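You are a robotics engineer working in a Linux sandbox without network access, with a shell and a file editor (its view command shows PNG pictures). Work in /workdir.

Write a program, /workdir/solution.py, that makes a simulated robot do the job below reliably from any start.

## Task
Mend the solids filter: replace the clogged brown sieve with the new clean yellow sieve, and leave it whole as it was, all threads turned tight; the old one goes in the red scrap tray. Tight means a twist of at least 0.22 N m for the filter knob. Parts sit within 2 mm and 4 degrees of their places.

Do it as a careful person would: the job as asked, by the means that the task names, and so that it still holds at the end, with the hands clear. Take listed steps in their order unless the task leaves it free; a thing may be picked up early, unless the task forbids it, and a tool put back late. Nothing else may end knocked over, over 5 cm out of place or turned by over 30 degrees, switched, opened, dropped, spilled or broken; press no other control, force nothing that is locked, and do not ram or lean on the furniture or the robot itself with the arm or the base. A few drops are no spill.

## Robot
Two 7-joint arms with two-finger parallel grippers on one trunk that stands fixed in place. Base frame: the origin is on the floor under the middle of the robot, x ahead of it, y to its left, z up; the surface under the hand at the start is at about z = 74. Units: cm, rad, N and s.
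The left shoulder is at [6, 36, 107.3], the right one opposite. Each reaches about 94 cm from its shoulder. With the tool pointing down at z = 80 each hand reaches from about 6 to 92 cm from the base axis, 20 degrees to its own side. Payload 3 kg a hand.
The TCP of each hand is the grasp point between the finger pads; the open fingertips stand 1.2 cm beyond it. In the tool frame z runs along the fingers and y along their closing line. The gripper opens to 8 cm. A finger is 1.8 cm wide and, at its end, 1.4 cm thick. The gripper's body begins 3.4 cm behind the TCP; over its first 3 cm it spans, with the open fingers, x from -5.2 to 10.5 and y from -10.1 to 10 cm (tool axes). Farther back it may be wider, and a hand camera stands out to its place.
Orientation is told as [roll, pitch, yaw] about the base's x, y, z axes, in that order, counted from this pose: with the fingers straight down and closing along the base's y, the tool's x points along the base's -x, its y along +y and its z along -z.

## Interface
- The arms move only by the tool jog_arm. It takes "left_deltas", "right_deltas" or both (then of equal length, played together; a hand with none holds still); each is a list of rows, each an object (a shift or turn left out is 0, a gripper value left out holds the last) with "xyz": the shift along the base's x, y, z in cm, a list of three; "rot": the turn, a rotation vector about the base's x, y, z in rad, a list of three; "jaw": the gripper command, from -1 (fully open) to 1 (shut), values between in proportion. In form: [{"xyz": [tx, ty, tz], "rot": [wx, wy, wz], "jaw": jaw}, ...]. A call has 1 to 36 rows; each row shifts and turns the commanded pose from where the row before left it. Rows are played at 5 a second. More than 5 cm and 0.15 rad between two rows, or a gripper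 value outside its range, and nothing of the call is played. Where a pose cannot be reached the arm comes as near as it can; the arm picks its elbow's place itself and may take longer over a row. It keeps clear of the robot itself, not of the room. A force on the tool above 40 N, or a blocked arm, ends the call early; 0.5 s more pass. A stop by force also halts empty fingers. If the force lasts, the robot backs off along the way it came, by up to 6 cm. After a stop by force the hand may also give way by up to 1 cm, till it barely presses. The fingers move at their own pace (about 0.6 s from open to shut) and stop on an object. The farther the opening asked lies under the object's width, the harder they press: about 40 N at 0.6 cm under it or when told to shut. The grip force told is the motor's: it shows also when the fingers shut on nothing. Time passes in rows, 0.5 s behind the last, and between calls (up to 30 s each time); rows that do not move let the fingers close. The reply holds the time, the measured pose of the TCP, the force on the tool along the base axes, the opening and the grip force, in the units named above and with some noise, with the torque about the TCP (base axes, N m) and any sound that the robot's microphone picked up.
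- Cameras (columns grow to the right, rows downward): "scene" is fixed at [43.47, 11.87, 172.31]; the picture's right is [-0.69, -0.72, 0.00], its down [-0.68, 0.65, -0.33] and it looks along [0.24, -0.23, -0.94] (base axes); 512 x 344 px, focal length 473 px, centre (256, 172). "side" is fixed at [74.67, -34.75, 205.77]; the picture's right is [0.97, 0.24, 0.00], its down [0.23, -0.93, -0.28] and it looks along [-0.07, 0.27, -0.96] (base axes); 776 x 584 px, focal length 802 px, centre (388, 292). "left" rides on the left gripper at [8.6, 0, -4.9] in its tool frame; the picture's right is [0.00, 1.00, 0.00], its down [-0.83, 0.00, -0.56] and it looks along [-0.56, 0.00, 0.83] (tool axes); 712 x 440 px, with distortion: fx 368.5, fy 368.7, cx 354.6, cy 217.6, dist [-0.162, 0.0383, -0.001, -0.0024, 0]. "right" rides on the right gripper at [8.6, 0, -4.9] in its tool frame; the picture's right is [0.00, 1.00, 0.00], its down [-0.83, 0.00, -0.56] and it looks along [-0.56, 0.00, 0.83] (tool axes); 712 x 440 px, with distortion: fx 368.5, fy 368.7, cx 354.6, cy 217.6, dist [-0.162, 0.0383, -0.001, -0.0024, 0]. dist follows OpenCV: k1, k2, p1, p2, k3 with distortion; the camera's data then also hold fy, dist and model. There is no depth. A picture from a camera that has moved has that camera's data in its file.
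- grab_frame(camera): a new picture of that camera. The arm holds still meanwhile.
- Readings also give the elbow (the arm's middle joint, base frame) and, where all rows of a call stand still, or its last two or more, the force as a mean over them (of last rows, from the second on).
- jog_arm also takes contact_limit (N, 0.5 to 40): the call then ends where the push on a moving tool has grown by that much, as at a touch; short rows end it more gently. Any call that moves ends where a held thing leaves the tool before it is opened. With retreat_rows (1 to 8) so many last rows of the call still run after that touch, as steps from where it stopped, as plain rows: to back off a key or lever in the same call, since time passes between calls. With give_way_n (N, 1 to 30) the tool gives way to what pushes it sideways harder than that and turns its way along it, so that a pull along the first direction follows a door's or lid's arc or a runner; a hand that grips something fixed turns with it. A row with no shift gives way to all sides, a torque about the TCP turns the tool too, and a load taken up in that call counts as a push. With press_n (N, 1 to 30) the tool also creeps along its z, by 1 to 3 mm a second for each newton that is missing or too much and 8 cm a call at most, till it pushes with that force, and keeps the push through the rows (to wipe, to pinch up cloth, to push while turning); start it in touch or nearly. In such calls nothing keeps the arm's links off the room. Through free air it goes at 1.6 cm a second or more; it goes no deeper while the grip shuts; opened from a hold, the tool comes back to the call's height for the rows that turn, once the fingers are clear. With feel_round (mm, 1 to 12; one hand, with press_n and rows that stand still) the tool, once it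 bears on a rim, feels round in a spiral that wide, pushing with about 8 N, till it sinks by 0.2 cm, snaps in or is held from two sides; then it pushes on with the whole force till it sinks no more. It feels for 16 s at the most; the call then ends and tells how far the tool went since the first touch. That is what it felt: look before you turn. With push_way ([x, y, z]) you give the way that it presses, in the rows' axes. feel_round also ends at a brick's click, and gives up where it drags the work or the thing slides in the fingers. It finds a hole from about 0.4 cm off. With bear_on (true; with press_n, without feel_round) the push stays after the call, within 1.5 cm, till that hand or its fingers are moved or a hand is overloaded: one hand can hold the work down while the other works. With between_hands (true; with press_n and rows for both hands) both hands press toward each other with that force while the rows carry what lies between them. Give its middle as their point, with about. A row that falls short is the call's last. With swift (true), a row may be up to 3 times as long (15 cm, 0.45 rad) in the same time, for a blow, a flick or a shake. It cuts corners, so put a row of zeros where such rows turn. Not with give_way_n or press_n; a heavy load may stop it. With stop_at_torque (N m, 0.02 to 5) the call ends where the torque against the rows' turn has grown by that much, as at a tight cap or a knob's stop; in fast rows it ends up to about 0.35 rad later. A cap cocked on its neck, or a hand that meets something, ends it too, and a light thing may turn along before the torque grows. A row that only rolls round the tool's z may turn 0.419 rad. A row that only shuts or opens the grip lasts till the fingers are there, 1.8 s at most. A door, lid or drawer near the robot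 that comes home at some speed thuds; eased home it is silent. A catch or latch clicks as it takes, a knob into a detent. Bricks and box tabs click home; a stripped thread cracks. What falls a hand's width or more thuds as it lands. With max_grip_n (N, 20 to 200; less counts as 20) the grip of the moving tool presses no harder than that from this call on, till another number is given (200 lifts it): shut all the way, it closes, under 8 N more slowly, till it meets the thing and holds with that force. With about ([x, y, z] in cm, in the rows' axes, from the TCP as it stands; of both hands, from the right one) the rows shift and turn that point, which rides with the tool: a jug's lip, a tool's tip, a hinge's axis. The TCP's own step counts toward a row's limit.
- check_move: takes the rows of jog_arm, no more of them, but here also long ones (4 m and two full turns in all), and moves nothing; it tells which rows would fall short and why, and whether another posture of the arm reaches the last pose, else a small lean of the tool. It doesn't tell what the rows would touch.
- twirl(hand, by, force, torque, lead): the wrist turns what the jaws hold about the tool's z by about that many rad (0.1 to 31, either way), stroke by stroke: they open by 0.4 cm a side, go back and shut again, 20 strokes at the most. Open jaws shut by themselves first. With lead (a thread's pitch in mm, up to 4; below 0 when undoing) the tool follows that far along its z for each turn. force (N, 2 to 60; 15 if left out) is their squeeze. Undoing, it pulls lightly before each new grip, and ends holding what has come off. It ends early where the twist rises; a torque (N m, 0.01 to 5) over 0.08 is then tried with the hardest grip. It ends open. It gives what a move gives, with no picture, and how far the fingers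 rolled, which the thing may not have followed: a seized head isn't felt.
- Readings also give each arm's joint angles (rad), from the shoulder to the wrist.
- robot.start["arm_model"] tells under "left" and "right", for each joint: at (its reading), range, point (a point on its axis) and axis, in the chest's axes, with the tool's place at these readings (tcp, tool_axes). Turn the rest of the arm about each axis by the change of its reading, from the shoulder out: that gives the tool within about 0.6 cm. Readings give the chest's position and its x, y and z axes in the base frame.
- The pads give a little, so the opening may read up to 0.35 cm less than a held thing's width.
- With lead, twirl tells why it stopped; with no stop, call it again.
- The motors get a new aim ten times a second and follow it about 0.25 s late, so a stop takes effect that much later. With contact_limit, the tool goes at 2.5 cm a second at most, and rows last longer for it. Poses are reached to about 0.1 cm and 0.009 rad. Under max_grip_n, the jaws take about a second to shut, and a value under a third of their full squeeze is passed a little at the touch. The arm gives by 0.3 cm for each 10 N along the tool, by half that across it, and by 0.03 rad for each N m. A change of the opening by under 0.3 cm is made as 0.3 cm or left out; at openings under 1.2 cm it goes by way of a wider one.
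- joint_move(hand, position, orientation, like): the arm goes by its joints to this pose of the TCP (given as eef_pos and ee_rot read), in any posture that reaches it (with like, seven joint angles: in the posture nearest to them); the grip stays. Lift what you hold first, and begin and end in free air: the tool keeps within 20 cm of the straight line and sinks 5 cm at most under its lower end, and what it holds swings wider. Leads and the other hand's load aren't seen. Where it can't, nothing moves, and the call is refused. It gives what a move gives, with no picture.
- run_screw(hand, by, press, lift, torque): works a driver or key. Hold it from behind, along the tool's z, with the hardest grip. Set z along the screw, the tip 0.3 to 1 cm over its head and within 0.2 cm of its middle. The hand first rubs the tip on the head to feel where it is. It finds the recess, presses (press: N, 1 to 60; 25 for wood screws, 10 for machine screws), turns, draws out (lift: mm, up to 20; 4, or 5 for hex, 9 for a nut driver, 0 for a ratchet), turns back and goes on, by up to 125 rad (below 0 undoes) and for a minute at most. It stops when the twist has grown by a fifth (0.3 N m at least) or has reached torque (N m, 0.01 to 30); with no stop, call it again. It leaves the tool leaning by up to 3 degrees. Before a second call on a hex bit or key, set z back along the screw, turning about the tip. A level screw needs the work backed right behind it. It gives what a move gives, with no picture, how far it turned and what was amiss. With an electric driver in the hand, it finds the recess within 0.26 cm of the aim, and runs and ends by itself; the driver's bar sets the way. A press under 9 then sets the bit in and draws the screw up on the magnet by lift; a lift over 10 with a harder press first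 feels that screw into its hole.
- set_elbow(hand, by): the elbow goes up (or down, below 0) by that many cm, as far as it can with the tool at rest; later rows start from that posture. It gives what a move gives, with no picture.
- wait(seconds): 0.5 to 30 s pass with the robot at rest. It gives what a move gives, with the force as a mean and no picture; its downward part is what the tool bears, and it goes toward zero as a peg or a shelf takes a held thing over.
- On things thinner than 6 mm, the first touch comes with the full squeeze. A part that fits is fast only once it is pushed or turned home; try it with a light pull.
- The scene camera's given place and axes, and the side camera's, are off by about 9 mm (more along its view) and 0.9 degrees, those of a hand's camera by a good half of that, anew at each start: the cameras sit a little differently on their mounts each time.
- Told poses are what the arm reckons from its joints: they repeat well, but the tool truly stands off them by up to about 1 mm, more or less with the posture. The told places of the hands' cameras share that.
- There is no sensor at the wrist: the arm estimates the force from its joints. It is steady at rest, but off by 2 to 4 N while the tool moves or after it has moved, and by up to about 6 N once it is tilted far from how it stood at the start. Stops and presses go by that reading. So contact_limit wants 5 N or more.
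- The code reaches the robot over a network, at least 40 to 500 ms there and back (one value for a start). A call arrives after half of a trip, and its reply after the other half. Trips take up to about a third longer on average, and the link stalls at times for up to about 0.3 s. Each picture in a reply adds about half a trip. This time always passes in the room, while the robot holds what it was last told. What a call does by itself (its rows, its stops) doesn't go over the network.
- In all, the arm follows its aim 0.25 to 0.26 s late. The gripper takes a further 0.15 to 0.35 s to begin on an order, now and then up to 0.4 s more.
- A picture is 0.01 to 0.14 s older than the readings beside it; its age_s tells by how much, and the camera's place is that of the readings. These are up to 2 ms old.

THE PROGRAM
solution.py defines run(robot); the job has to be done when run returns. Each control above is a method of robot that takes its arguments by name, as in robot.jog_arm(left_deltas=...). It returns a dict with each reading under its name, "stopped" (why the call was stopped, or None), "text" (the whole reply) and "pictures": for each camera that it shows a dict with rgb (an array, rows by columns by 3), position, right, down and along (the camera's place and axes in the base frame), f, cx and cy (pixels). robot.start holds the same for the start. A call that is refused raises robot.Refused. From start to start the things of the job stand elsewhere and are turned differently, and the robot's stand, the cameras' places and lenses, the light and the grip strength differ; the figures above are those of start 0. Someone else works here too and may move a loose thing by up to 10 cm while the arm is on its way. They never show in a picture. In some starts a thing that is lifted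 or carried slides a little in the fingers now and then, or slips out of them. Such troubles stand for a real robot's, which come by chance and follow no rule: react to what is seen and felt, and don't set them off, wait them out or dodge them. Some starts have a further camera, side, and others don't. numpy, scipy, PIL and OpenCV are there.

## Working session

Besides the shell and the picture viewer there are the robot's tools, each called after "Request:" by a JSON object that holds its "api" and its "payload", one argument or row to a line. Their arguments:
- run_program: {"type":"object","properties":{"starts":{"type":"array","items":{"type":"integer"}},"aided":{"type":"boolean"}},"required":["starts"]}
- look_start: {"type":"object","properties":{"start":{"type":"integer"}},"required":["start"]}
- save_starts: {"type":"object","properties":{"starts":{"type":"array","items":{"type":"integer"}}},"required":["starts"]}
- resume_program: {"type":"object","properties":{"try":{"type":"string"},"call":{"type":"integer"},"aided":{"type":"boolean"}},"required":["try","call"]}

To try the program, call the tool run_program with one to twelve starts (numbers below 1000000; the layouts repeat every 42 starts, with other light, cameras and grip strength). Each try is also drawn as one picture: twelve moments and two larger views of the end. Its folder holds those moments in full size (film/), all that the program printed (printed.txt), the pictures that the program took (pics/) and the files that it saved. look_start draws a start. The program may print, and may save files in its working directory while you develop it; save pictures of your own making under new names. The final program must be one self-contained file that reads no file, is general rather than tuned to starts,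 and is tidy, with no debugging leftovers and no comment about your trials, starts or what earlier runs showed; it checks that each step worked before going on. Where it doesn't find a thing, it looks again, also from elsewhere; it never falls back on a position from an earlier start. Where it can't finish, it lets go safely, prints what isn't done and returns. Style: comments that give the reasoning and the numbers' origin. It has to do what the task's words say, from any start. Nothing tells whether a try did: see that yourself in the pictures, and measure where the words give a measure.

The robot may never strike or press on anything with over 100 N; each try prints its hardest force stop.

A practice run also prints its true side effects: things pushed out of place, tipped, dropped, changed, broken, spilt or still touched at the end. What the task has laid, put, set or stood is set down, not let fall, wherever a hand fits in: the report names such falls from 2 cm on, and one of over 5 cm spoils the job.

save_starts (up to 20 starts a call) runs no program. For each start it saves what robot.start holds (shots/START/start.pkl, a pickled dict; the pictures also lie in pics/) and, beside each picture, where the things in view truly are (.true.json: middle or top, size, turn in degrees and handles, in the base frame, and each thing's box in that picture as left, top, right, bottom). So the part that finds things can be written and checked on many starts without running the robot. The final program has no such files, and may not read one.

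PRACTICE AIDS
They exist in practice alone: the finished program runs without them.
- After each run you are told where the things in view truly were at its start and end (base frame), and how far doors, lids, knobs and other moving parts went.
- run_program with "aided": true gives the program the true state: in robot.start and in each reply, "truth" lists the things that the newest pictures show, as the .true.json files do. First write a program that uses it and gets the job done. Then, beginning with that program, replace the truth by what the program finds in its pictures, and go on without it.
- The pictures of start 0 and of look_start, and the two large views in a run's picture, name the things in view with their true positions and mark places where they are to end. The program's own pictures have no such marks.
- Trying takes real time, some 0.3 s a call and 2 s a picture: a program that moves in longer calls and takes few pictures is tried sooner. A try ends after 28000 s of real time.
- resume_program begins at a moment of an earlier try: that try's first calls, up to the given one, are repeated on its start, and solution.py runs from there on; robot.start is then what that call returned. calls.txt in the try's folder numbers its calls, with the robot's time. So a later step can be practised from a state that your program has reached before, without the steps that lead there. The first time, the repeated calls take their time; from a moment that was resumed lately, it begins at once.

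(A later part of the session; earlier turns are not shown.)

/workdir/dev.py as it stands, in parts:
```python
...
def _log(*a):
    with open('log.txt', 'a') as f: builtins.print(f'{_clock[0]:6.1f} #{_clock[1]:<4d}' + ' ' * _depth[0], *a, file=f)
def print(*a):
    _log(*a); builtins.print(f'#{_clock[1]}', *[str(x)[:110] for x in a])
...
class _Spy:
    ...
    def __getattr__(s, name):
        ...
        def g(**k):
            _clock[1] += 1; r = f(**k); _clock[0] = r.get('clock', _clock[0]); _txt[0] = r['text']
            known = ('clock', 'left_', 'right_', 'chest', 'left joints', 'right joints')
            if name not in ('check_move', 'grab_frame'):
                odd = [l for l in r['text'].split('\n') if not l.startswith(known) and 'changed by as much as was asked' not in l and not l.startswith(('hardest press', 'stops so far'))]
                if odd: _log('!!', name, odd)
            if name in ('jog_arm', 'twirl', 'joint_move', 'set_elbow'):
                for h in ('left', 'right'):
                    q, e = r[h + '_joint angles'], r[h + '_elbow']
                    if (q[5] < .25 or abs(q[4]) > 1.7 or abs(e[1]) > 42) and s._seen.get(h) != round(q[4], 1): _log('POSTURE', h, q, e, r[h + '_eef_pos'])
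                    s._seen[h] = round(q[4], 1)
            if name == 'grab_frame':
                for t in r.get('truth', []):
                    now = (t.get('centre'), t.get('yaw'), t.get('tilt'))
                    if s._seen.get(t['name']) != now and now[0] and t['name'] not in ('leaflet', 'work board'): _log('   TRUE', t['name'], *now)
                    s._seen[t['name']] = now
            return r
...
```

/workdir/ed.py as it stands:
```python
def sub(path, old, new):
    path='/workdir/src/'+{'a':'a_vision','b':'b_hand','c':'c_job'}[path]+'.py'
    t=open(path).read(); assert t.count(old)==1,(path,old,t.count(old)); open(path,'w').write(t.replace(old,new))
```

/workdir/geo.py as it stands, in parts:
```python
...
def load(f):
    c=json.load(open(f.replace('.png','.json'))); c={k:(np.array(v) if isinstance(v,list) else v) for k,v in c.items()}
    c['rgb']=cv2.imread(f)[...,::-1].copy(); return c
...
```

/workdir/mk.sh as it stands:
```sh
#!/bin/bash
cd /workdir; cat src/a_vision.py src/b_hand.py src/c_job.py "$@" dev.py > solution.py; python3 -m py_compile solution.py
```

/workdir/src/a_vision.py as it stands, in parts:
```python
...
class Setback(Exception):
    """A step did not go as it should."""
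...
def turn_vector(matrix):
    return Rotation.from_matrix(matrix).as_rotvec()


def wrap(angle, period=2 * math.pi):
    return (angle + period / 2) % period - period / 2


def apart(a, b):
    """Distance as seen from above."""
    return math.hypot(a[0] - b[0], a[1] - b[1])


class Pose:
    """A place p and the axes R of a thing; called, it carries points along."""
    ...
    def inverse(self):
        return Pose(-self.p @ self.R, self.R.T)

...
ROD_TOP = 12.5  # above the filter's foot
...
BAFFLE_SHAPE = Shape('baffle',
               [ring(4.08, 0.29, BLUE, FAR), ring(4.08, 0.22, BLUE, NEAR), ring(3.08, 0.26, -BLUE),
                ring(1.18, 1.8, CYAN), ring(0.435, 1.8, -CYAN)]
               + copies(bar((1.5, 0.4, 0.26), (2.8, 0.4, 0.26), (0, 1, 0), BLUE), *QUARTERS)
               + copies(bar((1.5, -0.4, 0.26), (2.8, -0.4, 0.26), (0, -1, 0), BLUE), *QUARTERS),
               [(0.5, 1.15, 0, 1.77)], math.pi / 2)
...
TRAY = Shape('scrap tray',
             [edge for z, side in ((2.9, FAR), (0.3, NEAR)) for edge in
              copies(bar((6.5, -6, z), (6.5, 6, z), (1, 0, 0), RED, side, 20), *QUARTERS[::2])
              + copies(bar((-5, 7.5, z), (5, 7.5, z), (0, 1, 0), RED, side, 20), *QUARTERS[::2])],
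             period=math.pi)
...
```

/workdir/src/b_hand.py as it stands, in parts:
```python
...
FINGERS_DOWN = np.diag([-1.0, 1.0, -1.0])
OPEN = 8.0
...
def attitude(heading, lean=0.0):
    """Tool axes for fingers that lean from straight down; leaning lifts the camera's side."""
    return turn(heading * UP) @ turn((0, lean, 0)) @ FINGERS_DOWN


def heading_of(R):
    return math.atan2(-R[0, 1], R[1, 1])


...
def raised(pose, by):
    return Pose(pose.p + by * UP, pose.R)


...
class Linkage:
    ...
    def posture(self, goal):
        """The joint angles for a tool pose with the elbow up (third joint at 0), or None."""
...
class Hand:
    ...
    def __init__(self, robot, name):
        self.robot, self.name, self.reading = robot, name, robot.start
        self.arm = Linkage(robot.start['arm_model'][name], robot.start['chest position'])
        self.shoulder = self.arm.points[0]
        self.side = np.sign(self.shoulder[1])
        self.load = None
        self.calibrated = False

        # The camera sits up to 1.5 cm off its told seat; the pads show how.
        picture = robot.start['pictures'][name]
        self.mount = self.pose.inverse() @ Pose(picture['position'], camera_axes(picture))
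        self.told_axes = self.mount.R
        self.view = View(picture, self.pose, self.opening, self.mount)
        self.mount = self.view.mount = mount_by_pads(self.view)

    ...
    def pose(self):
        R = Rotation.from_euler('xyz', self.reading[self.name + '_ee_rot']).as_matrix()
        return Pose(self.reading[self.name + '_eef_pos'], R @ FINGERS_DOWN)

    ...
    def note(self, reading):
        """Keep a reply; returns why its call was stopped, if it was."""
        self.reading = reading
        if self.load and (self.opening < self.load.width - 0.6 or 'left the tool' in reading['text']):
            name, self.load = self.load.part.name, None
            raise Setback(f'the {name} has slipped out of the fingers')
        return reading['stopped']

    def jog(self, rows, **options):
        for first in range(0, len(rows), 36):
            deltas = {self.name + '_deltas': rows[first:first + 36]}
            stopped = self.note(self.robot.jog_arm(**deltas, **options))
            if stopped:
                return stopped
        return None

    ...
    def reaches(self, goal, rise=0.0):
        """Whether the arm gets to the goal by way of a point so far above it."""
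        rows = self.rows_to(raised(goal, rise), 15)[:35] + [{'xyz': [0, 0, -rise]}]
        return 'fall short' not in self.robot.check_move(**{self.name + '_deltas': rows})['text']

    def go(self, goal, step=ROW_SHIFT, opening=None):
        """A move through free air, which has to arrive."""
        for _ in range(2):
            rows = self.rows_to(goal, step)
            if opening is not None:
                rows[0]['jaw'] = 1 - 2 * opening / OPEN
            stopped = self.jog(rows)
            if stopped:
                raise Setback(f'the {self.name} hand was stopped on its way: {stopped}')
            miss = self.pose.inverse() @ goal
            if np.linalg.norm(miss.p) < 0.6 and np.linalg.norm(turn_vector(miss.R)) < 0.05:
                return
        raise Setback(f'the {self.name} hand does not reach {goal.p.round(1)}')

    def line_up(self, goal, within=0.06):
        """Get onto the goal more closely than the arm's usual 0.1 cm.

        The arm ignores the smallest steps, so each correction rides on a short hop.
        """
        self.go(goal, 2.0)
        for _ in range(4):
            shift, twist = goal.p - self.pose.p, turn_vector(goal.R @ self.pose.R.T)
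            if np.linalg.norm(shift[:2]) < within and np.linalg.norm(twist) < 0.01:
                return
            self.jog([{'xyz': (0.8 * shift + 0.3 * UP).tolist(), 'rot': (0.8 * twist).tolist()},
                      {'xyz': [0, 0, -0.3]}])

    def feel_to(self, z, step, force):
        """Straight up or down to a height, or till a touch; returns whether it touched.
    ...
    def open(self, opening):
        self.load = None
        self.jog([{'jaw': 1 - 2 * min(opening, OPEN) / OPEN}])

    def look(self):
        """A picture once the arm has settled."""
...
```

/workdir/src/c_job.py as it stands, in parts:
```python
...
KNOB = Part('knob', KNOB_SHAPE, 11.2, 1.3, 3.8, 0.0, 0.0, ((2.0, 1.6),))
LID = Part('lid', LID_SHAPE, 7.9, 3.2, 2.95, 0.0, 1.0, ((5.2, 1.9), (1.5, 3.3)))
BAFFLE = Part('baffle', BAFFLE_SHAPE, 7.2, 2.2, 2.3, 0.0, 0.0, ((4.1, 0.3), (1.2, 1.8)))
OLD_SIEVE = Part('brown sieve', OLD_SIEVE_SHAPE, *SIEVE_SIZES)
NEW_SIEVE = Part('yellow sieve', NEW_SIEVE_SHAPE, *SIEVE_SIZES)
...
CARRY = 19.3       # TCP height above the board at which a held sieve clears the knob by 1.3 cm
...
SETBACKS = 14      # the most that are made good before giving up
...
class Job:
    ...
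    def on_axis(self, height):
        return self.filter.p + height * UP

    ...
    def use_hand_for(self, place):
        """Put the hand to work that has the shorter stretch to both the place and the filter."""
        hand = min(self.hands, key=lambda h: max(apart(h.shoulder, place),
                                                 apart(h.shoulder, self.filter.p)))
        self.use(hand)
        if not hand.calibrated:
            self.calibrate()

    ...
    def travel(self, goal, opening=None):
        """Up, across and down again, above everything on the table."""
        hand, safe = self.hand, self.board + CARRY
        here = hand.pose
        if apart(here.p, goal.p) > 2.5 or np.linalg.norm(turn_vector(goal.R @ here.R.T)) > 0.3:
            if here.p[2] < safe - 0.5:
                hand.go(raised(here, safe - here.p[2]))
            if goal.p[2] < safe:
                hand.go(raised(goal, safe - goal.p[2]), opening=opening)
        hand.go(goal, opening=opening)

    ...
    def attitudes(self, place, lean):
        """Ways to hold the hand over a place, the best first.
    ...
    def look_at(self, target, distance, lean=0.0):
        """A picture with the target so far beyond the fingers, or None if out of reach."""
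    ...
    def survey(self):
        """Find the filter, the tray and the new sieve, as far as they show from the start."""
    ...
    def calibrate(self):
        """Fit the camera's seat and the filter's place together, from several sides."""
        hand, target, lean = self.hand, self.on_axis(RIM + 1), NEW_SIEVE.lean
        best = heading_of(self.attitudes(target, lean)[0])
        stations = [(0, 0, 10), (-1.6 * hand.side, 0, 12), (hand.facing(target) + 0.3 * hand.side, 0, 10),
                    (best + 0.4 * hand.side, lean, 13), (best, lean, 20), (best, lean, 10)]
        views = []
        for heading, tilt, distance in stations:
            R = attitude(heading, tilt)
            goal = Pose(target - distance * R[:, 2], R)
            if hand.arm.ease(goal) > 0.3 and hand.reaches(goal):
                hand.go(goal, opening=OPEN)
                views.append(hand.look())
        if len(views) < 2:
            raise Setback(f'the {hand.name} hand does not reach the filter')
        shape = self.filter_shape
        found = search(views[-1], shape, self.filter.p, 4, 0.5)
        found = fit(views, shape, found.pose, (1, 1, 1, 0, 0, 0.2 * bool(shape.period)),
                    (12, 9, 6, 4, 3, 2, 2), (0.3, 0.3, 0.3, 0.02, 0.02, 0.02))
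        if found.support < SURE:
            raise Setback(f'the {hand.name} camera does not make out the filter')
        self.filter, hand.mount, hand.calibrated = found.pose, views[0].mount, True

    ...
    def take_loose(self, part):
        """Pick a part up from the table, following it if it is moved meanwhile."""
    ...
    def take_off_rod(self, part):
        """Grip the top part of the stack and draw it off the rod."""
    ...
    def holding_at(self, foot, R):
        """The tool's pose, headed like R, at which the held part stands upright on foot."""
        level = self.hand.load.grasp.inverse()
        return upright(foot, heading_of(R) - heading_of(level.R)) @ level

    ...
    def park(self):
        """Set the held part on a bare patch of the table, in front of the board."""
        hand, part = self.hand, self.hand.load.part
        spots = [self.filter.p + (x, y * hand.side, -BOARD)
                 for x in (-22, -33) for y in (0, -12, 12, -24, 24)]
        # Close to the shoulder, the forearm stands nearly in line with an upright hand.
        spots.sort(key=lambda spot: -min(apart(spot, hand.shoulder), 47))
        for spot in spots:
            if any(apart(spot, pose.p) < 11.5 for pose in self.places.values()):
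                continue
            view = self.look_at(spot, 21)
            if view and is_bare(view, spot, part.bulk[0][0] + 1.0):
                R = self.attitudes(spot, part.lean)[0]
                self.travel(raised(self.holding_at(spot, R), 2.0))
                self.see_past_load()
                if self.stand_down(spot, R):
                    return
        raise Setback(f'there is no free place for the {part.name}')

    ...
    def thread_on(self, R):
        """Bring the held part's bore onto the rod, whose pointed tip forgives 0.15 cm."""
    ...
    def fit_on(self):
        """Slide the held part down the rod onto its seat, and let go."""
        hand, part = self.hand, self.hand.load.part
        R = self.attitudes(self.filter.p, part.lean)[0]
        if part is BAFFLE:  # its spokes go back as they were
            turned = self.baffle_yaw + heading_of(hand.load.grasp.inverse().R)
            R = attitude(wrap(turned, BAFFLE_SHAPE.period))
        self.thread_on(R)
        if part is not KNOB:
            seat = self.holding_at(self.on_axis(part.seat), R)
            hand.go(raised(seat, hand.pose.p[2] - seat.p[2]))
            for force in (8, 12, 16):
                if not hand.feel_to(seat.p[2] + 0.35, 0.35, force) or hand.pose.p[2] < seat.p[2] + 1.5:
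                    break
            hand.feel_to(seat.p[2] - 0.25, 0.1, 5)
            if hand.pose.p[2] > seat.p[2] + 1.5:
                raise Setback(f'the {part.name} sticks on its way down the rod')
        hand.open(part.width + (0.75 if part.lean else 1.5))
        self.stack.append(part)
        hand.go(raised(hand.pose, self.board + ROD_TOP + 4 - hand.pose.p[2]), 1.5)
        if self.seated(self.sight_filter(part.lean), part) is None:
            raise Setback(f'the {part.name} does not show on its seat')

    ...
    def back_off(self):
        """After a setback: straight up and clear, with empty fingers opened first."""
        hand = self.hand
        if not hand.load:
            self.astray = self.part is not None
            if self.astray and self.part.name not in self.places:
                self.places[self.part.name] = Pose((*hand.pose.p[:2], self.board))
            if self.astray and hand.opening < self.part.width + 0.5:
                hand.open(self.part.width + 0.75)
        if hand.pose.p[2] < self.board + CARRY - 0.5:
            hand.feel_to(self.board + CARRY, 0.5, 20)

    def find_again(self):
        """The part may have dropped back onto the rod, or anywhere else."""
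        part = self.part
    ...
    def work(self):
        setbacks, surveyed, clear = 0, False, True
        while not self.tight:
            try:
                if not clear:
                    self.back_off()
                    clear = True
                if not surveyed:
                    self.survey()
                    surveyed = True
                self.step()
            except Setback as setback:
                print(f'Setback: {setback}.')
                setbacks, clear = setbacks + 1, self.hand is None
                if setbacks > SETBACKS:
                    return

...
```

```bash
cd /workdir && python3 - <<'E'
from ed import sub
sub('b','''    def line_up(self, goal''','''    def swing_to(self, goal):
        """Go by the joints, ending with the elbow up; returns whether there was a way.

        On straight ways the elbow wanders, and the passage's walls are only 23 cm
        from the shoulders. The tool may sink by 5 cm on the way.
        """
        angles = self.arm.posture(goal)
        if angles is None:
            return False
        orientation = Rotation.from_matrix(goal.R @ FINGERS_DOWN).as_euler('xyz')
        try:
            reply = self.robot.joint_move(hand=self.name, position=goal.p.tolist(),
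                                          orientation=orientation.tolist(), like=angles.tolist())
        except self.robot.Refused:
            return False
        self.arrive(self.note(reply))
        return True

    def arrive(self, stopped):
        if stopped:
            raise Setback(f'the {self.name} hand was stopped on its way: {stopped}')

    def is_at(self, goal):
        miss = self.pose.inverse() @ goal
        return np.linalg.norm(miss.p) < 0.6 and np.linalg.norm(turn_vector(miss.R)) < 0.05

    def line_up(self, goal''')
sub('b','''            stopped = self.jog(rows)
            if stopped:
                raise Setback(f'the {self.name} hand was stopped on its way: {stopped}')
            miss = self.pose.inverse() @ goal
            if np.linalg.norm(miss.p) < 0.6 and np.linalg.norm(turn_vector(miss.R)) < 0.05:
                return
''','''            self.arrive(self.jog(rows))
            if self.is_at(goal):
                return
''')
sub('b','''        self.reading = reading
        if self.load''','''        self.reading = reading
        self.knocks += 'leant on' in reading['text']
        if self.load''')
sub('b','''        self.calibrated = False
''','''        self.calibrated = False
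        self.knocks = 0  # how often the arm itself has met something
''')
sub('c','''            if goal.p[2] < safe:
                hand.go(raised(goal, safe - goal.p[2]), opening=opening)
''','''            above = raised(goal, max(safe - goal.p[2], 0))
            if hand.load or not hand.swing_to(above):
                hand.go(above, opening=opening)
''')
sub('c','''                hand.go(goal, opening=OPEN)
                views''','''                self.travel(goal, OPEN)
                views''')
sub('c','''        # Close to the shoulder, the forearm stands nearly in line with an upright hand.
        spots.sort(key=lambda spot: -min(apart(spot, hand.shoulder), 47))
''','''        # Within 47 cm of a shoulder, the arm is cramped or the other one is in the way.
        spots.sort(key=lambda spot: -min(47, *(apart(spot, h.shoulder) for h in self.hands)))
''')
sub('c','''        R = self.attitudes(self.filter.p, part.lean)[0]
        if part is BAFFLE:  # its spokes go back as they were
            turned = self.baffle_yaw + heading_of(hand.load.grasp.inverse().R)
            R = attitude(wrap(turned, BAFFLE_SHAPE.period))
        self.thread_on(R)
        if part is not KNOB:
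''','''        R = self.attitudes(self.filter.p, part.lean)[0]
        self.thread_on(R)
        if part is BAFFLE:  # its spokes go back as they were
            turned = self.baffle_yaw + heading_of(hand.load.grasp.inverse().R)
            R = attitude(wrap(turned, BAFFLE_SHAPE.period))
        if part is not KNOB:
''')
sub('c','''            hand.feel_to(self.board + CARRY, 0.5, 20)
''','''            hand.feel_to(self.board + CARRY, 0.5, 20)
        if abs(hand.reading[hand.name + '_elbow'][1]) > abs(hand.shoulder[1]) + 9:
            hand.note(self.robot.set_elbow(hand=hand.name, by=20))  # up is away from the wall
''')
sub('c','''                if setbacks > SETBACKS:
''','''                if setbacks > SETBACKS or sum(hand.knocks for hand in self.hands) > 2:
''')
s=open('dev.py').read()
s=s.replace("abs(e[1]) > 42)","abs(e[1]) > 43 or abs(q[2]) > .8)")
s=s.replace("""_clock[1] += 1; r = f(**k); _clock[0]""","""_clock[1] += 1
            try: r = f(**k)
            except s.Refused as e: _log('!! refused', name, str(e)[:80], k.get('position')); raise
            _clock[0]""")
open('dev.py','w').write(s)
E
./mk.sh; grep -A12 "slipped" runs/023_start{4,37,105}/log.txt | grep "TRUE\|slipped" | cut -c1-150
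```

```text
runs/023_start4/log.txt: 373.4 #223  Setback: the yellow sieve has slipped out of the fingers.
runs/023_start4/log.txt- 383.8 #230      TRUE clean yellow sieve [78.1, 3.5, 79.8] -141.0 0
runs/023_start37/log.txt: 302.3 #220  Setback: the yellow sieve has slipped out of the fingers.
runs/023_start37/log.txt- 312.3 #227       TRUE clean yellow sieve [80.1, 19.1, 77.4] -20.0 0
runs/023_start105/log.txt: 248.8 #175  Setback: the brown sieve has slipped out of the fingers.
runs/023_start105/log.txt- 257.6 #182      TRUE clogged brown sieve [68.1, -11.5, 79.8] -94.0 0
```

```bash
cd /workdir && python3 - <<'E'
import json,glob
t=json.load(open(glob.glob('shots/0/pics/*side.true.json')[0]))
print(json.dumps(t)[:1500])
E
ls runs/023_start4/pics | head -5; cat geo.py | head -30
```

```text
{"time_s": 0.0, "things": [{"name": "clean yellow sieve", "centre": [58.2, 18.1, 77.4], "size": [8.0, 8.0, 4.8], "yaw": -152.0, "tilt": 0, "foot_top_z": [75.0, 79.8], "box": [351, 169, 397, 217]}, {"name": "blue baffle", "centre": [68.1, -1.5, 83.1], "size": [8.2, 8.2, 1.8], "yaw": -90.0, "tilt": 0, "foot_top_z": [82.2, 84.0], "box": [378, 278, 429, 327]}, {"name": "clear filter lid", "centre": [68.1, -1.5, 84.5], "size": [10.4, 10.4, 3.3], "yaw": -90.0, "tilt": 0, "foot_top_z": [82.9, 86.2], "box": [371, 268, 436, 332]}, {"name": "filter knob", "centre": [68.1, -1.5, 87.0], "size": [4.0, 4.0, 1.6], "yaw": -90.0, "tilt": 0, "foot_top_z": [86.2, 87.8], "box": [391, 281, 417, 307]}, {"name": "clogged brown sieve", "centre": [68.1, -1.5, 79.8], "size": [8.0, 8.0, 4.8], "yaw": -90.0, "tilt": 0, "foot_top_z": [77.4, 82.2], "box": [379, 288, 426, 321]}, {"name": "filter scrap", "top": [65.6, -25.0, 75.4], "size": [13.8, 11.8], "yaw": -90.0}, {"name": "red scrap tray", "centre": [65.6,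 -25.0, 76.5], "size": [15.0, 13.0, 3.0], "yaw": -90.0, "tilt": 0, "foot_top_z": [75.0, 78.0], "box": [302, 392, 403, 503]}, {"name": "solids filter bowl", "centre": [68.1, -1.5, 81.2], "size": [15.8, 12.0, 12.5], "yaw": -90.0, "tilt": 0, "foot_top_z": [75.0, 87.5], "box": [361, 256, 445, 356]}]}
000_left.json
000_left.png
000_right.json
000_right.png
000_scene.json
import numpy as np, cv2, json
def load(f):
    c=json.load(open(f.replace('.png','.json'))); c={k:(np.array(v) if isinstance(v,list) else v) for k,v in c.items()}
    c['rgb']=cv2.imread(f)[...,::-1].copy(); return c
def proj(c,P):
    P=np.asarray(P,float)-c['position']
    z=P@c['along']; x=P@c['right']/z; y=P@c['down']/z
    if 'dist' in c:
        k1,k2,p1,p2,k3=c['dist']; r2=x*x+y*y; g=1+r2*(k1+r2*(k2+r2*k3))
        x,y=x*g+2*p1*x*y+p2*(r2+2*x*x),y*g+p1*(r2+2*y*y)+2*p2*x*y
    return np.stack([c['f']*x+c['cx'],c.get('fy',c['f'])*y+c['cy']],-1)
def ortho(c,z,x0,x1,y0,y1,s):
    X,Y=np.meshgrid(np.arange(x1,x0,-1/s),np.arange(y1,y0,-1/s),indexing='ij')
    uv=proj(c,np.stack([X,Y,np.full_like(X,z)],-1)).astype(np.float32)
    return cv2.remap(c['rgb'],uv[...,0],uv[...,1],cv2.INTER_LINEAR)
```

View /workdir/runs/022_start1/pics/233_side.png

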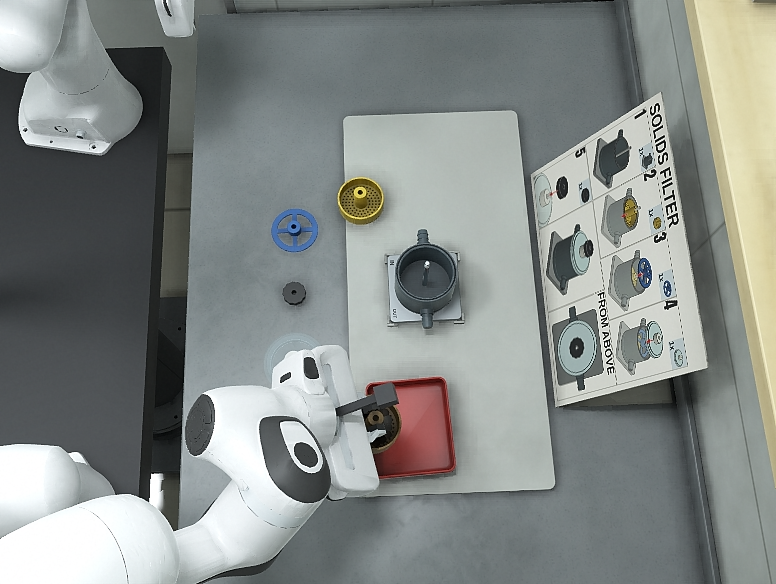

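```bash
cd /workdir && python3 - <<'E'
from ed import sub
sub('c','''        hand, safe = self.hand, self.board + CARRY
        here = hand.pose
''','''        hand, here = self.hand, self.hand.pose
        safe = self.board + (ROD_TOP + 1.5 + hand.load.part.grip if hand.load else CARRY)
''')
E
cat > src/d_exp.py <<'E'

NAMES = {'knob': 'filter knob', 'lid': 'clear filter lid', 'baffle': 'blue baffle', 'brown sieve': 'clogged brown sieve', 'yellow sieve': 'clean yellow sieve'}
def run(robot):
    J = Job(robot); J.survey()
    rng = np.random.default_rng(int(robot.start['pictures']['left']['rgb'].sum()))
    def truth(part):
        for cam in (J.hand.name, 'scene', 'side'):
            try: r = robot.grab_frame(camera=cam)
            except robot.Refused: continue
            for t in r['truth']:
                if t['name'] == NAMES[part.name]: return t
    for part in (KNOB, LID, BAFFLE, OLD_SIEVE, NEW_SIEVE):
        for attempt in range(4):
            try:
                J.part = part
                if part in J.stack:
                    J.use_hand_for(J.places[TRAY.name].p if part is OLD_SIEVE else J.filter.p); J.take_off_rod(part)
                else:
                    J.use_hand_for(J.places[part.name].p); J.take_loose(part)
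                h = J.hand
                a = rng.uniform(-.6, .6) + (math.pi if part not in (OLD_SIEVE, NEW_SIEVE) else 1.3 * math.pi if part is OLD_SIEVE else .7 * math.pi)
                u = np.array([math.cos(a), math.sin(a), 0]); d = rng.uniform(0.5, 20); way = rng.choice([-1, 1])
                R = J.attitudes(J.filter.p, part.lean)[0]
                J.travel(J.holding_at(J.on_axis(ROD_TOP + 1.5) + u * (d - way * 3.5), R))
                h.load = None
                h.jog([{'xyz': (2 * way * u).tolist(), 'jaw': 1 - 2 * (part.width + 1) / 8}] * 3)
                J.back_off()
                J.look_at(J.filter.p + u * d, 22)
                t = truth(part)
                if t is None: _log('LAND', part.name, 'unseen'); break
                c = np.array(t['centre']); rel = c - J.filter.p
                _log('LAND', part.name, f'd {d:.1f} way {way} ->', rel.round(1), f'r {math.hypot(*rel[:2]):.1f}', 'tilt', t['tilt'], t['foot_top_z'], t['centre'], t['yaw'])
                if math.hypot(*rel[:2]) < .3 and t['tilt'] < 3:
                    J.stack.append(part); J.places.pop(part.name, None); continue
                J.places[part.name] = Pose((*c[:2], t['foot_top_z'][0]))
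                if t['tilt'] > 2 or t['foot_top_z'][0] > 75.6:
                    for hd, lean, dist in ((0, 0, 14), (-1.5 * h.side, 0, 14), (None, .58, 14)):
                        R = J.attitudes(c, lean)[0] if hd is None else attitude(hd)
                        g = Pose(c - dist * R[:, 2], R); g.p[2] = max(g.p[2], J.board + 16)
                        if h.reaches(g): J.travel(g, 8); _log('VIEW', h.look().n)
                    break
                if part is NEW_SIEVE or part is OLD_SIEVE:
                    if attempt >= 1: break
            except Setback as e:
                _log('Setback', e)
                try: J.back_off()
                except Setback: pass
                if part not in J.stack: break
E
./mk.sh src/d_exp.py
```

```text
(no output)
```

Request:
{"api": "run_program", "payload": {
  "starts": [1,2,3,6,14,101,109,113,7,9,12,13],
  "aided": true
}}

```text
start 1: the program ran to its end; ended at 386 s after 282 calls; force stops 4, the hardest at 49 N; side effects: none; picture: runs/025_start1/film.png
truly, at the start (base frame, cm): clean yellow sieve middle [52.9, 14.7, 77.4], turned 58.0 degrees; blue baffle middle [63.1, -1.5, 83.1], turned -90.0 degrees; clear filter lid middle [63.1, -1.5, 84.5], turned -90.0 degrees; filter knob middle [63.1, -1.5, 87.0], turned -90.0 degrees; clogged brown sieve middle [63.1, -1.5, 79.8], turned -90.0 degrees; filter scrap top [60.6, -25.0, 75.4], turned -90.0 degrees; red scrap tray middle [60.6, -25.0, 76.5], turned -90.0 degrees; solids filter bowl middle [63.1, -1.5, 81.2], turned -90.0 degrees
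truly, at the end (base frame, cm): clean yellow sieve middle [39.3, 16.0, 76.4], turned -180.0 degrees; blue baffle middle [63.2, -1.4, 83.1], turned -90.0 degrees; clear filter lid middle [66.2, -0.9, 85.7], turned -81.0 degrees; filter knob middle [54.9, 2.0, 75.8], turned -64.0 degrees; clogged brown sieve middle [63.2, -1.4, 79.8], turned -90.0 degrees; filter scrap top [60.6, -25.0, 75.4], turned -90.0 degrees; solids filter bowl middle [63.2, -1.5, 81.2], turned -90.0 degrees; work board middle [66.1, -1.5, 74.8], turned -90.0 degrees; red scrap tray middle [60.6, -25.0, 76.5], turned -90.0 degrees; leaflet middle [93.1, -1.5, 87.3], turned -90.0 degrees
#282 real s 500 sim s 385.4

start 2: the program ran to its end; ended at 201 s after 146 calls; force stops 0; side effects: filter knob is still touched; picture: runs/025_start2/film.png
truly, at the start (base frame, cm): clean yellow sieve middle [75.7, 30.2, 77.4], turned -90.0 degrees; blue baffle middle [78.1, -1.5, 83.1], turned -90.0 degrees; clear filter lid middle [78.1, -1.5, 84.5], turned -90.0 degrees; filter knob middle [78.1, -1.5, 87.0], turned -90.0 degrees; clogged brown sieve middle [78.1, -1.5, 79.8], turned -90.0 degrees; filter scrap top [75.6, -25.0, 75.4], turned -90.0 degrees; red scrap tray middle [75.6, -25.0, 76.5], turned -90.0 degrees; solids filter bowl middle [78.1, -1.5, 81.2], turned -90.0 degrees; work board middle [81.1, -1.5, 74.8], turned -90.0 degrees
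truly, at the end (base frame, cm): clean yellow sieve middle [73.3, 13.7, 77.5], turned -89.0 degrees; blue baffle middle [78.1, -1.5, 83.1], turned -89.0 degrees; clear filter lid middle [78.1, -1.5, 84.5], turned -89.0 degrees; filter knob middle [30.9, -30.6, 109.7], turned -161.0 degrees; clogged brown sieve middle [78.1, -1.5, 79.8], turned -89.0 degrees; filter scrap top [75.6, -25.0, 75.4], turned -90.0 degrees; solids filter bowl middle [78.1, -1.5, 81.2], turned -89.0 degrees; work board middle [81.1, -1.5, 74.8], turned -90.0 degrees; red scrap tray middle [75.6, -25.0, 76.5], turned -90.0 degrees; leaflet middle [108.1, -1.5, 87.3], turned -90.0 degrees
#146 real s 322 sim s 200.4

start 3: the program ran to its end; ended at 306 s after 244 calls; force stops 0; side effects: none; picture: runs/025_start3/film.png
truly, at the start (base frame, cm): clean yellow sieve middle [74.3, 4.9, 77.4], turned -147.0 degrees; blue baffle middle [78.1, -11.5, 83.1], turned -90.0 degrees; clear filter lid middle [78.1, -11.5, 84.5], turned -90.0 degrees; filter knob middle [78.1, -11.5, 87.0], turned -90.0 degrees; clogged brown sieve middle [78.1, -11.5, 79.8], turned -90.0 degrees; filter scrap top [75.6, -35.0, 75.4], turned -90.0 degrees; red scrap tray middle [75.6, -35.0, 76.5], turned -90.0 degrees
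truly, at the end (base frame, cm): clean yellow sieve middle [69.1, 8.2, 77.5], turned 122.0 degrees; blue baffle middle [78.1, -11.5, 83.1], turned -89.0 degrees; clear filter lid middle [78.1, -11.5, 84.5], turned -89.0 degrees; filter knob middle [67.2, -12.9, 75.8], turned 165.0 degrees; clogged brown sieve middle [78.1, -11.5, 79.8], turned -89.0 degrees; filter scrap top [75.6, -35.0, 75.4], turned -90.0 degrees; solids filter bowl middle [78.1, -11.5, 81.2], turned -89.0 degrees; work board middle [81.1, -11.5, 74.8], turned -90.0 degrees; waiting room door middle [-0.1, 58.2, 104.2], turned to 0.0 degrees (shut 0.0, open 100.0)
truly, parts that move: waiting room door turns from 0 (shut) to 100 (open) degrees: 0 at the start, 0 to 0 on the way, 0 at the end
#244 real s 413 sim s 305.7

start 6: the program ran to its end; ended at 424 s after 352 calls; force stops 1, the hardest at 47 N; side effects: none; picture: runs/025_start6/film.png
truly, at the start (base frame, cm): clean yellow sieve middle [52.8, 19.6, 77.4], turned 125.0 degrees; blue baffle middle [63.1, 3.5, 83.1], turned -90.0 degrees; clear filter lid middle [63.1, 3.5, 84.5], turned -90.0 degrees; filter knob middle [63.1, 3.5, 87.0], turned -90.0 degrees; clogged brown sieve middle [63.1, 3.5, 79.8], turned -90.0 degrees; filter scrap top [60.6, -20.0, 75.4], turned -90.0 degrees; red scrap tray middle [60.6, -20.0, 76.5], turned -90.0 degrees; solids filter bowl middle [63.1, 3.5, 81.2], turned -90.0 degrees; work board middle [66.1, 3.5, 74.8], turned -90.0 degrees; leaflet middle [93.1, 3.5, 87.3], turned -90.0 degrees
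truly, at the end (base frame, cm): clean yellow sieve middle [50.6, 22.1, 77.3], turned -91.0 degrees; blue baffle middle [63.1, 3.5, 83.1], turned -89.0 degrees; clear filter lid middle [60.1, 2.8, 85.8], turned -87.0 degrees; filter knob middle [54.8, 6.8, 75.8], turned -142.0 degrees; clogged brown sieve middle [63.1, 3.5, 79.8], turned -89.0 degrees; filter scrap top [60.6, -20.0, 75.4], turned -90.0 degrees; solids filter bowl middle [63.1, 3.5, 81.2], turned -89.0 degrees; work board middle [66.1, 3.5, 74.8], turned -90.0 degrees; red scrap tray middle [60.6, -20.0, 76.5], turned -90.0 degrees
#352 real s 539 sim s 424.0

start 14: the program ran to its end; ended at 456 s after 341 calls; force stops 4, the hardest at 54 N; side effects: none; picture: runs/025_start14/film.png
truly, at the start (base frame, cm): clean yellow sieve middle [66.9, 19.0, 77.4], turned -11.0 degrees; blue baffle middle [78.1, -1.5, 83.1], turned -90.0 degrees; clear filter lid middle [78.1, -1.5, 84.5], turned -90.0 degrees; filter knob middle [78.1, -1.5, 87.0], turned -90.0 degrees; clogged brown sieve middle [78.1, -1.5, 79.8], turned -90.0 degrees; filter scrap top [75.6, -25.0, 75.4], turned -90.0 degrees; red scrap tray middle [75.6, -25.0, 76.5], turned -90.0 degrees; solids filter bowl middle [78.1, -1.5, 81.2], turned -90.0 degrees
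truly, at the end (base frame, cm): clean yellow sieve middle [46.9, 4.0, 76.4], turned -19.0 degrees; blue baffle middle [78.1, -1.5, 83.1], turned -90.0 degrees; clear filter lid middle [76.4, -4.1, 85.7], turned 30.0 degrees; filter knob middle [61.2, -7.1, 75.8], turned 70.0 degrees; clogged brown sieve middle [78.1, -1.5, 79.8], turned -89.0 degrees; filter scrap top [75.6, -25.0, 75.4], turned -90.0 degrees; solids filter bowl middle [78.1, -1.5, 81.2], turned -89.0 degrees; work board middle [81.1, -1.5, 74.8], turned -90.0 degrees; red scrap tray middle [75.6, -25.0, 76.5], turned -90.0 degrees; leaflet middle [108.1, -1.5, 87.3], turned -90.0 degrees
#341 real s 556 sim s 455.7

start 101: the program ran to its end; ended at 472 s after 338 calls; force stops 0; side effects: filter old sieve was dropped, not set down; picture: runs/025_start101/film.png
truly, at the start (base frame, cm): clean yellow sieve middle [67.4, 20.2, 77.4], turned 141.0 degrees; blue baffle middle [68.1, -11.5, 83.1], turned -90.0 degrees; clear filter lid middle [68.1, -11.5, 84.5], turned -90.0 degrees; filter knob middle [68.1, -11.5, 87.0], turned -90.0 degrees; clogged brown sieve middle [68.1, -11.5, 79.8], turned -90.0 degrees; filter scrap top [65.6, -35.0, 75.4], turned -90.0 degrees; red scrap tray middle [65.6, -35.0, 76.5], turned -90.0 degrees; solids filter bowl middle [68.1, -11.5, 81.2], turned -90.0 degrees; work board middle [71.1, -11.5, 74.8], turned -90.0 degrees
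truly, at the end (base frame, cm): clean yellow sieve middle [63.5, 2.2, 78.5], turned 102.0 degrees; blue baffle middle [80.1, -11.0, 75.9], turned -78.0 degrees; clear filter lid middle [59.0, -6.2, 77.3], turned -78.0 degrees; filter knob middle [53.0, -14.3, 75.8], turned 77.0 degrees; clogged brown sieve middle [58.4, -15.4, 78.0], turned -91.0 degrees; filter scrap top [65.6, -35.0, 75.4], turned -90.0 degrees; solids filter bowl middle [68.1, -11.5, 81.2], turned -90.0 degrees; work board middle [71.1, -11.5, 74.8], turned -90.0 degrees; red scrap tray middle [65.6, -35.0, 76.5], turned -90.0 degrees; leaflet middle [98.1, -11.5, 87.3], turned -90.0 degrees
#338 real s 543 sim s 471.7

start 109: the program ran to its end; ended at 434 s after 367 calls; force stops 0; side effects: filter old sieve was dropped, not set down; filter lid was dropped, not set down; picture: runs/025_start109/film.png
truly, at the start (base frame, cm): clean yellow sieve middle [79.0, 28.9, 77.4], turned 175.0 degrees; blue baffle middle [78.1, 3.5, 83.1], turned -90.0 degrees; clear filter lid middle [78.1, 3.5, 84.5], turned -90.0 degrees; filter knob middle [78.1, 3.5, 87.0], turned -90.0 degrees; clogged brown sieve middle [78.1, 3.5, 79.8], turned -90.0 degrees; filter scrap top [75.6, -20.0, 75.4], turned -90.0 degrees; red scrap tray middle [75.6, -20.0, 76.5], turned -90.0 degrees; solids filter bowl middle [78.1, 3.5, 81.2], turned -90.0 degrees; work board middle [81.1, 3.5, 74.8], turned -90.0 degrees
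truly, at the end (base frame, cm): clean yellow sieve middle [69.9, 12.5, 78.0], turned 104.0 degrees; blue baffle middle [67.6, 7.1, 77.5], turned -115.0 degrees; clear filter lid middle [63.6, 0.0, 76.4], turned -64.0 degrees; filter knob middle [60.4, -0.1, 74.8], turned -96.0 degrees; clogged brown sieve middle [69.4, -13.2, 80.4], turned -76.0 degrees; filter scrap top [75.6, -20.0, 75.4], turned -90.0 degrees; solids filter bowl middle [78.1, 3.5, 81.2], turned -89.0 degrees; work board middle [81.1, 3.5, 74.8], turned -90.0 degrees; red scrap tray middle [75.6, -20.0, 76.5], turned -90.0 degrees; leaflet middle [108.1, 3.5, 87.3], turned -90.0 degrees
#367 real s 531 sim s 434.0

start 113: the program ran to its end; ended at 435 s after 355 calls; force stops 0; side effects: filter old sieve was dropped, not set down; picture: runs/025_start113/film.png
truly, at the start (base frame, cm): clean yellow sieve middle [63.1, 11.5, 77.4], turned 81.0 degrees; blue baffle middle [73.1, -6.5, 83.1], turned -90.0 degrees; clear filter lid middle [73.1, -6.5, 84.5], turned -90.0 degrees; filter knob middle [73.1, -6.5, 87.0], turned -90.0 degrees; clogged brown sieve middle [73.1, -6.5, 79.8], turned -90.0 degrees; filter scrap top [70.6, -30.0, 75.4], turned -90.0 degrees; red scrap tray middle [70.6, -30.0, 76.5], turned -90.0 degrees; solids filter bowl middle [73.1, -6.5, 81.2], turned -90.0 degrees
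truly, at the end (base frame, cm): clean yellow sieve middle [66.1, 5.0, 77.4], turned 1.0 degrees; blue baffle middle [62.2, -11.1, 76.8], turned -122.0 degrees; clear filter lid middle [57.9, 6.7, 75.6], turned -170.0 degrees; filter knob middle [62.8, -6.3, 75.8], turned -6.0 degrees; clogged brown sieve middle [64.8, -18.2, 77.5], turned 40.0 degrees; filter scrap top [70.6, -30.2, 75.4], turned -90.0 degrees; solids filter bowl middle [73.1, -6.5, 81.2], turned -89.0 degrees; work board middle [76.1, -6.5, 74.8], turned -90.0 degrees; red scrap tray middle [70.6, -30.2, 76.5], turned -90.0 degrees
#355 real s 552 sim s 435.2

start 7: the program ran to its end; ended at 395 s after 312 calls; force stops 0; side effects: filter old sieve was dropped, not set down; picture: runs/025_start7/film.png
truly, at the start (base frame, cm): clean yellow sieve middle [66.8, 15.9, 77.4], turned 82.0 degrees; blue baffle middle [78.1, -6.5, 83.1], turned -90.0 degrees; clear filter lid middle [78.1, -6.5, 84.5], turned -90.0 degrees; filter knob middle [78.1, -6.5, 87.0], turned -90.0 degrees; clogged brown sieve middle [78.1, -6.5, 79.8], turned -90.0 degrees; filter scrap top [75.6, -30.0, 75.4], turned -90.0 degrees; red scrap tray middle [75.6, -30.0, 76.5], turned -90.0 degrees
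truly, at the end (base frame, cm): clean yellow sieve middle [77.7, -2.9, 87.8], turned 41.0 degrees; blue baffle middle [67.0, 2.7, 76.9], turned -81.0 degrees; clear filter lid middle [67.7, -5.9, 76.9], turned -89.0 degrees; filter knob middle [89.2, -9.1, 75.8], turned 147.0 degrees; clogged brown sieve middle [63.2, -13.9, 77.7], turned -174.0 degrees; filter scrap top [75.6, -30.0, 75.4], turned -90.0 degrees; solids filter bowl middle [78.1, -6.5, 81.2], turned -89.0 degrees; work board middle [81.1, -6.5, 74.8], turned -90.0 degrees; red scrap tray middle [75.6, -30.0, 76.5], turned -90.0 degrees; leaflet middle [108.1, -6.5, 87.3], turned -90.0 degrees
#312 real s 503 sim s 394.7

start 9: the program ran to its end; ended at 395 s after 330 calls; force stops 0; side effects: none; picture: runs/025_start9/film.png
truly, at the start (base frame, cm): clean yellow sieve middle [57.8, 18.9, 77.4], turned 155.0 degrees; blue baffle middle [68.1, 3.5, 83.1], turned -90.0 degrees; clear filter lid middle [68.1, 3.5, 84.5], turned -90.0 degrees; filter knob middle [68.1, 3.5, 87.0], turned -90.0 degrees; clogged brown sieve middle [68.1, 3.5, 79.8], turned -90.0 degrees; filter scrap top [65.6, -20.0, 75.4], turned -90.0 degrees; red scrap tray middle [65.6, -20.0, 76.5], turned -90.0 degrees; solids filter bowl middle [68.1, 3.5, 81.2], turned -90.0 degrees
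truly, at the end (base frame, cm): clean yellow sieve middle [55.5, 14.5, 77.4], turned 53.0 degrees; blue baffle middle [58.4, 4.4, 76.5], turned -120.0 degrees; clear filter lid middle [50.2, -6.3, 75.9], turned -90.0 degrees; filter knob middle [51.7, -12.5, 74.8], turned 110.0 degrees; clogged brown sieve middle [67.0, 0.9, 85.7], turned -24.0 degrees; filter scrap top [65.6, -20.0, 75.4], turned -90.0 degrees; solids filter bowl middle [68.1, 3.5, 81.2], turned -90.0 degrees; work board middle [71.1, 3.5, 74.8], turned -90.0 degrees; red scrap tray middle [65.6, -20.0, 76.5], turned -90.0 degrees
#330 real s 512 sim s 394.4

start 12: the program ran to its end; ended at 512 s after 330 calls; force stops 1, the hardest at 44 N; side effects: filter old sieve was dropped, not set down; picture: runs/025_start12/film.png
truly, at the start (base frame, cm): clean yellow sieve middle [65.1, 18.7, 77.4], turned 99.0 degrees; blue baffle middle [63.1, -6.5, 83.1], turned -90.0 degrees; clear filter lid middle [63.1, -6.5, 84.5], turned -90.0 degrees; filter knob middle [63.1, -6.5, 87.0], turned -90.0 degrees; clogged brown sieve middle [63.1, -6.5, 79.8], turned -90.0 degrees; filter scrap top [60.6, -30.0, 75.4], turned -90.0 degrees; red scrap tray middle [60.6, -30.0, 76.5], turned -90.0 degrees; solids filter bowl middle [63.1, -6.5, 81.2], turned -90.0 degrees; work board middle [66.1, -6.5, 74.8], turned -90.0 degrees
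truly, at the end (base frame, cm): 
#330 real s 612 sim s 509.4

start 13: the program ran to its end; ended at 440 s after 360 calls; force stops 4, the hardest at 44 N; side effects: none; picture: runs/025_start13/film.png
truly, at the start (base frame, cm): clean yellow sieve middle [68.9, 29.5, 77.4], turned -17.0 degrees; blue baffle middle [68.1, -1.5, 83.1], turned -90.0 degrees; clear filter lid middle [68.1, -1.5, 84.5], turned -90.0 degrees; filter knob middle [68.1, -1.5, 87.0], turned -90.0 degrees; clogged brown sieve middle [68.1, -1.5, 79.8], turned -90.0 degrees; filter scrap top [65.6, -25.0, 75.4], turned -90.0 degrees; red scrap tray middle [65.6, -25.0, 76.5], turned -90.0 degrees; solids filter bowl middle [68.1, -1.5, 81.2], turned -90.0 degrees; work board middle [71.1, -1.5, 74.8], turned -90.0 degrees
truly, at the end (base frame, cm): clean yellow sieve middle [48.2, 17.7, 76.4], turned 111.0 degrees; blue baffle middle [68.1, -1.5, 83.1], turned -89.0 degrees; clear filter lid middle [65.0, -2.0, 85.7], turned -82.0 degrees; filter knob middle [31.8, -9.9, 75.8], turned 17.0 degrees; clogged brown sieve middle [68.1, -1.5, 79.8], turned -89.0 degrees; filter scrap top [65.6, -25.0, 75.4], turned -90.0 degrees; solids filter bowl middle [68.1, -1.5, 81.2], turned -89.0 degrees; work board middle [71.1, -1.5, 74.8], turned -90.0 degrees; red scrap tray middle [65.6, -25.0, 76.5], turned -90.0 degrees; leaflet middle [98.3, -2.2, 87.3], turned -90.0 degrees
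#360 real s 561 sim s 439.4
```

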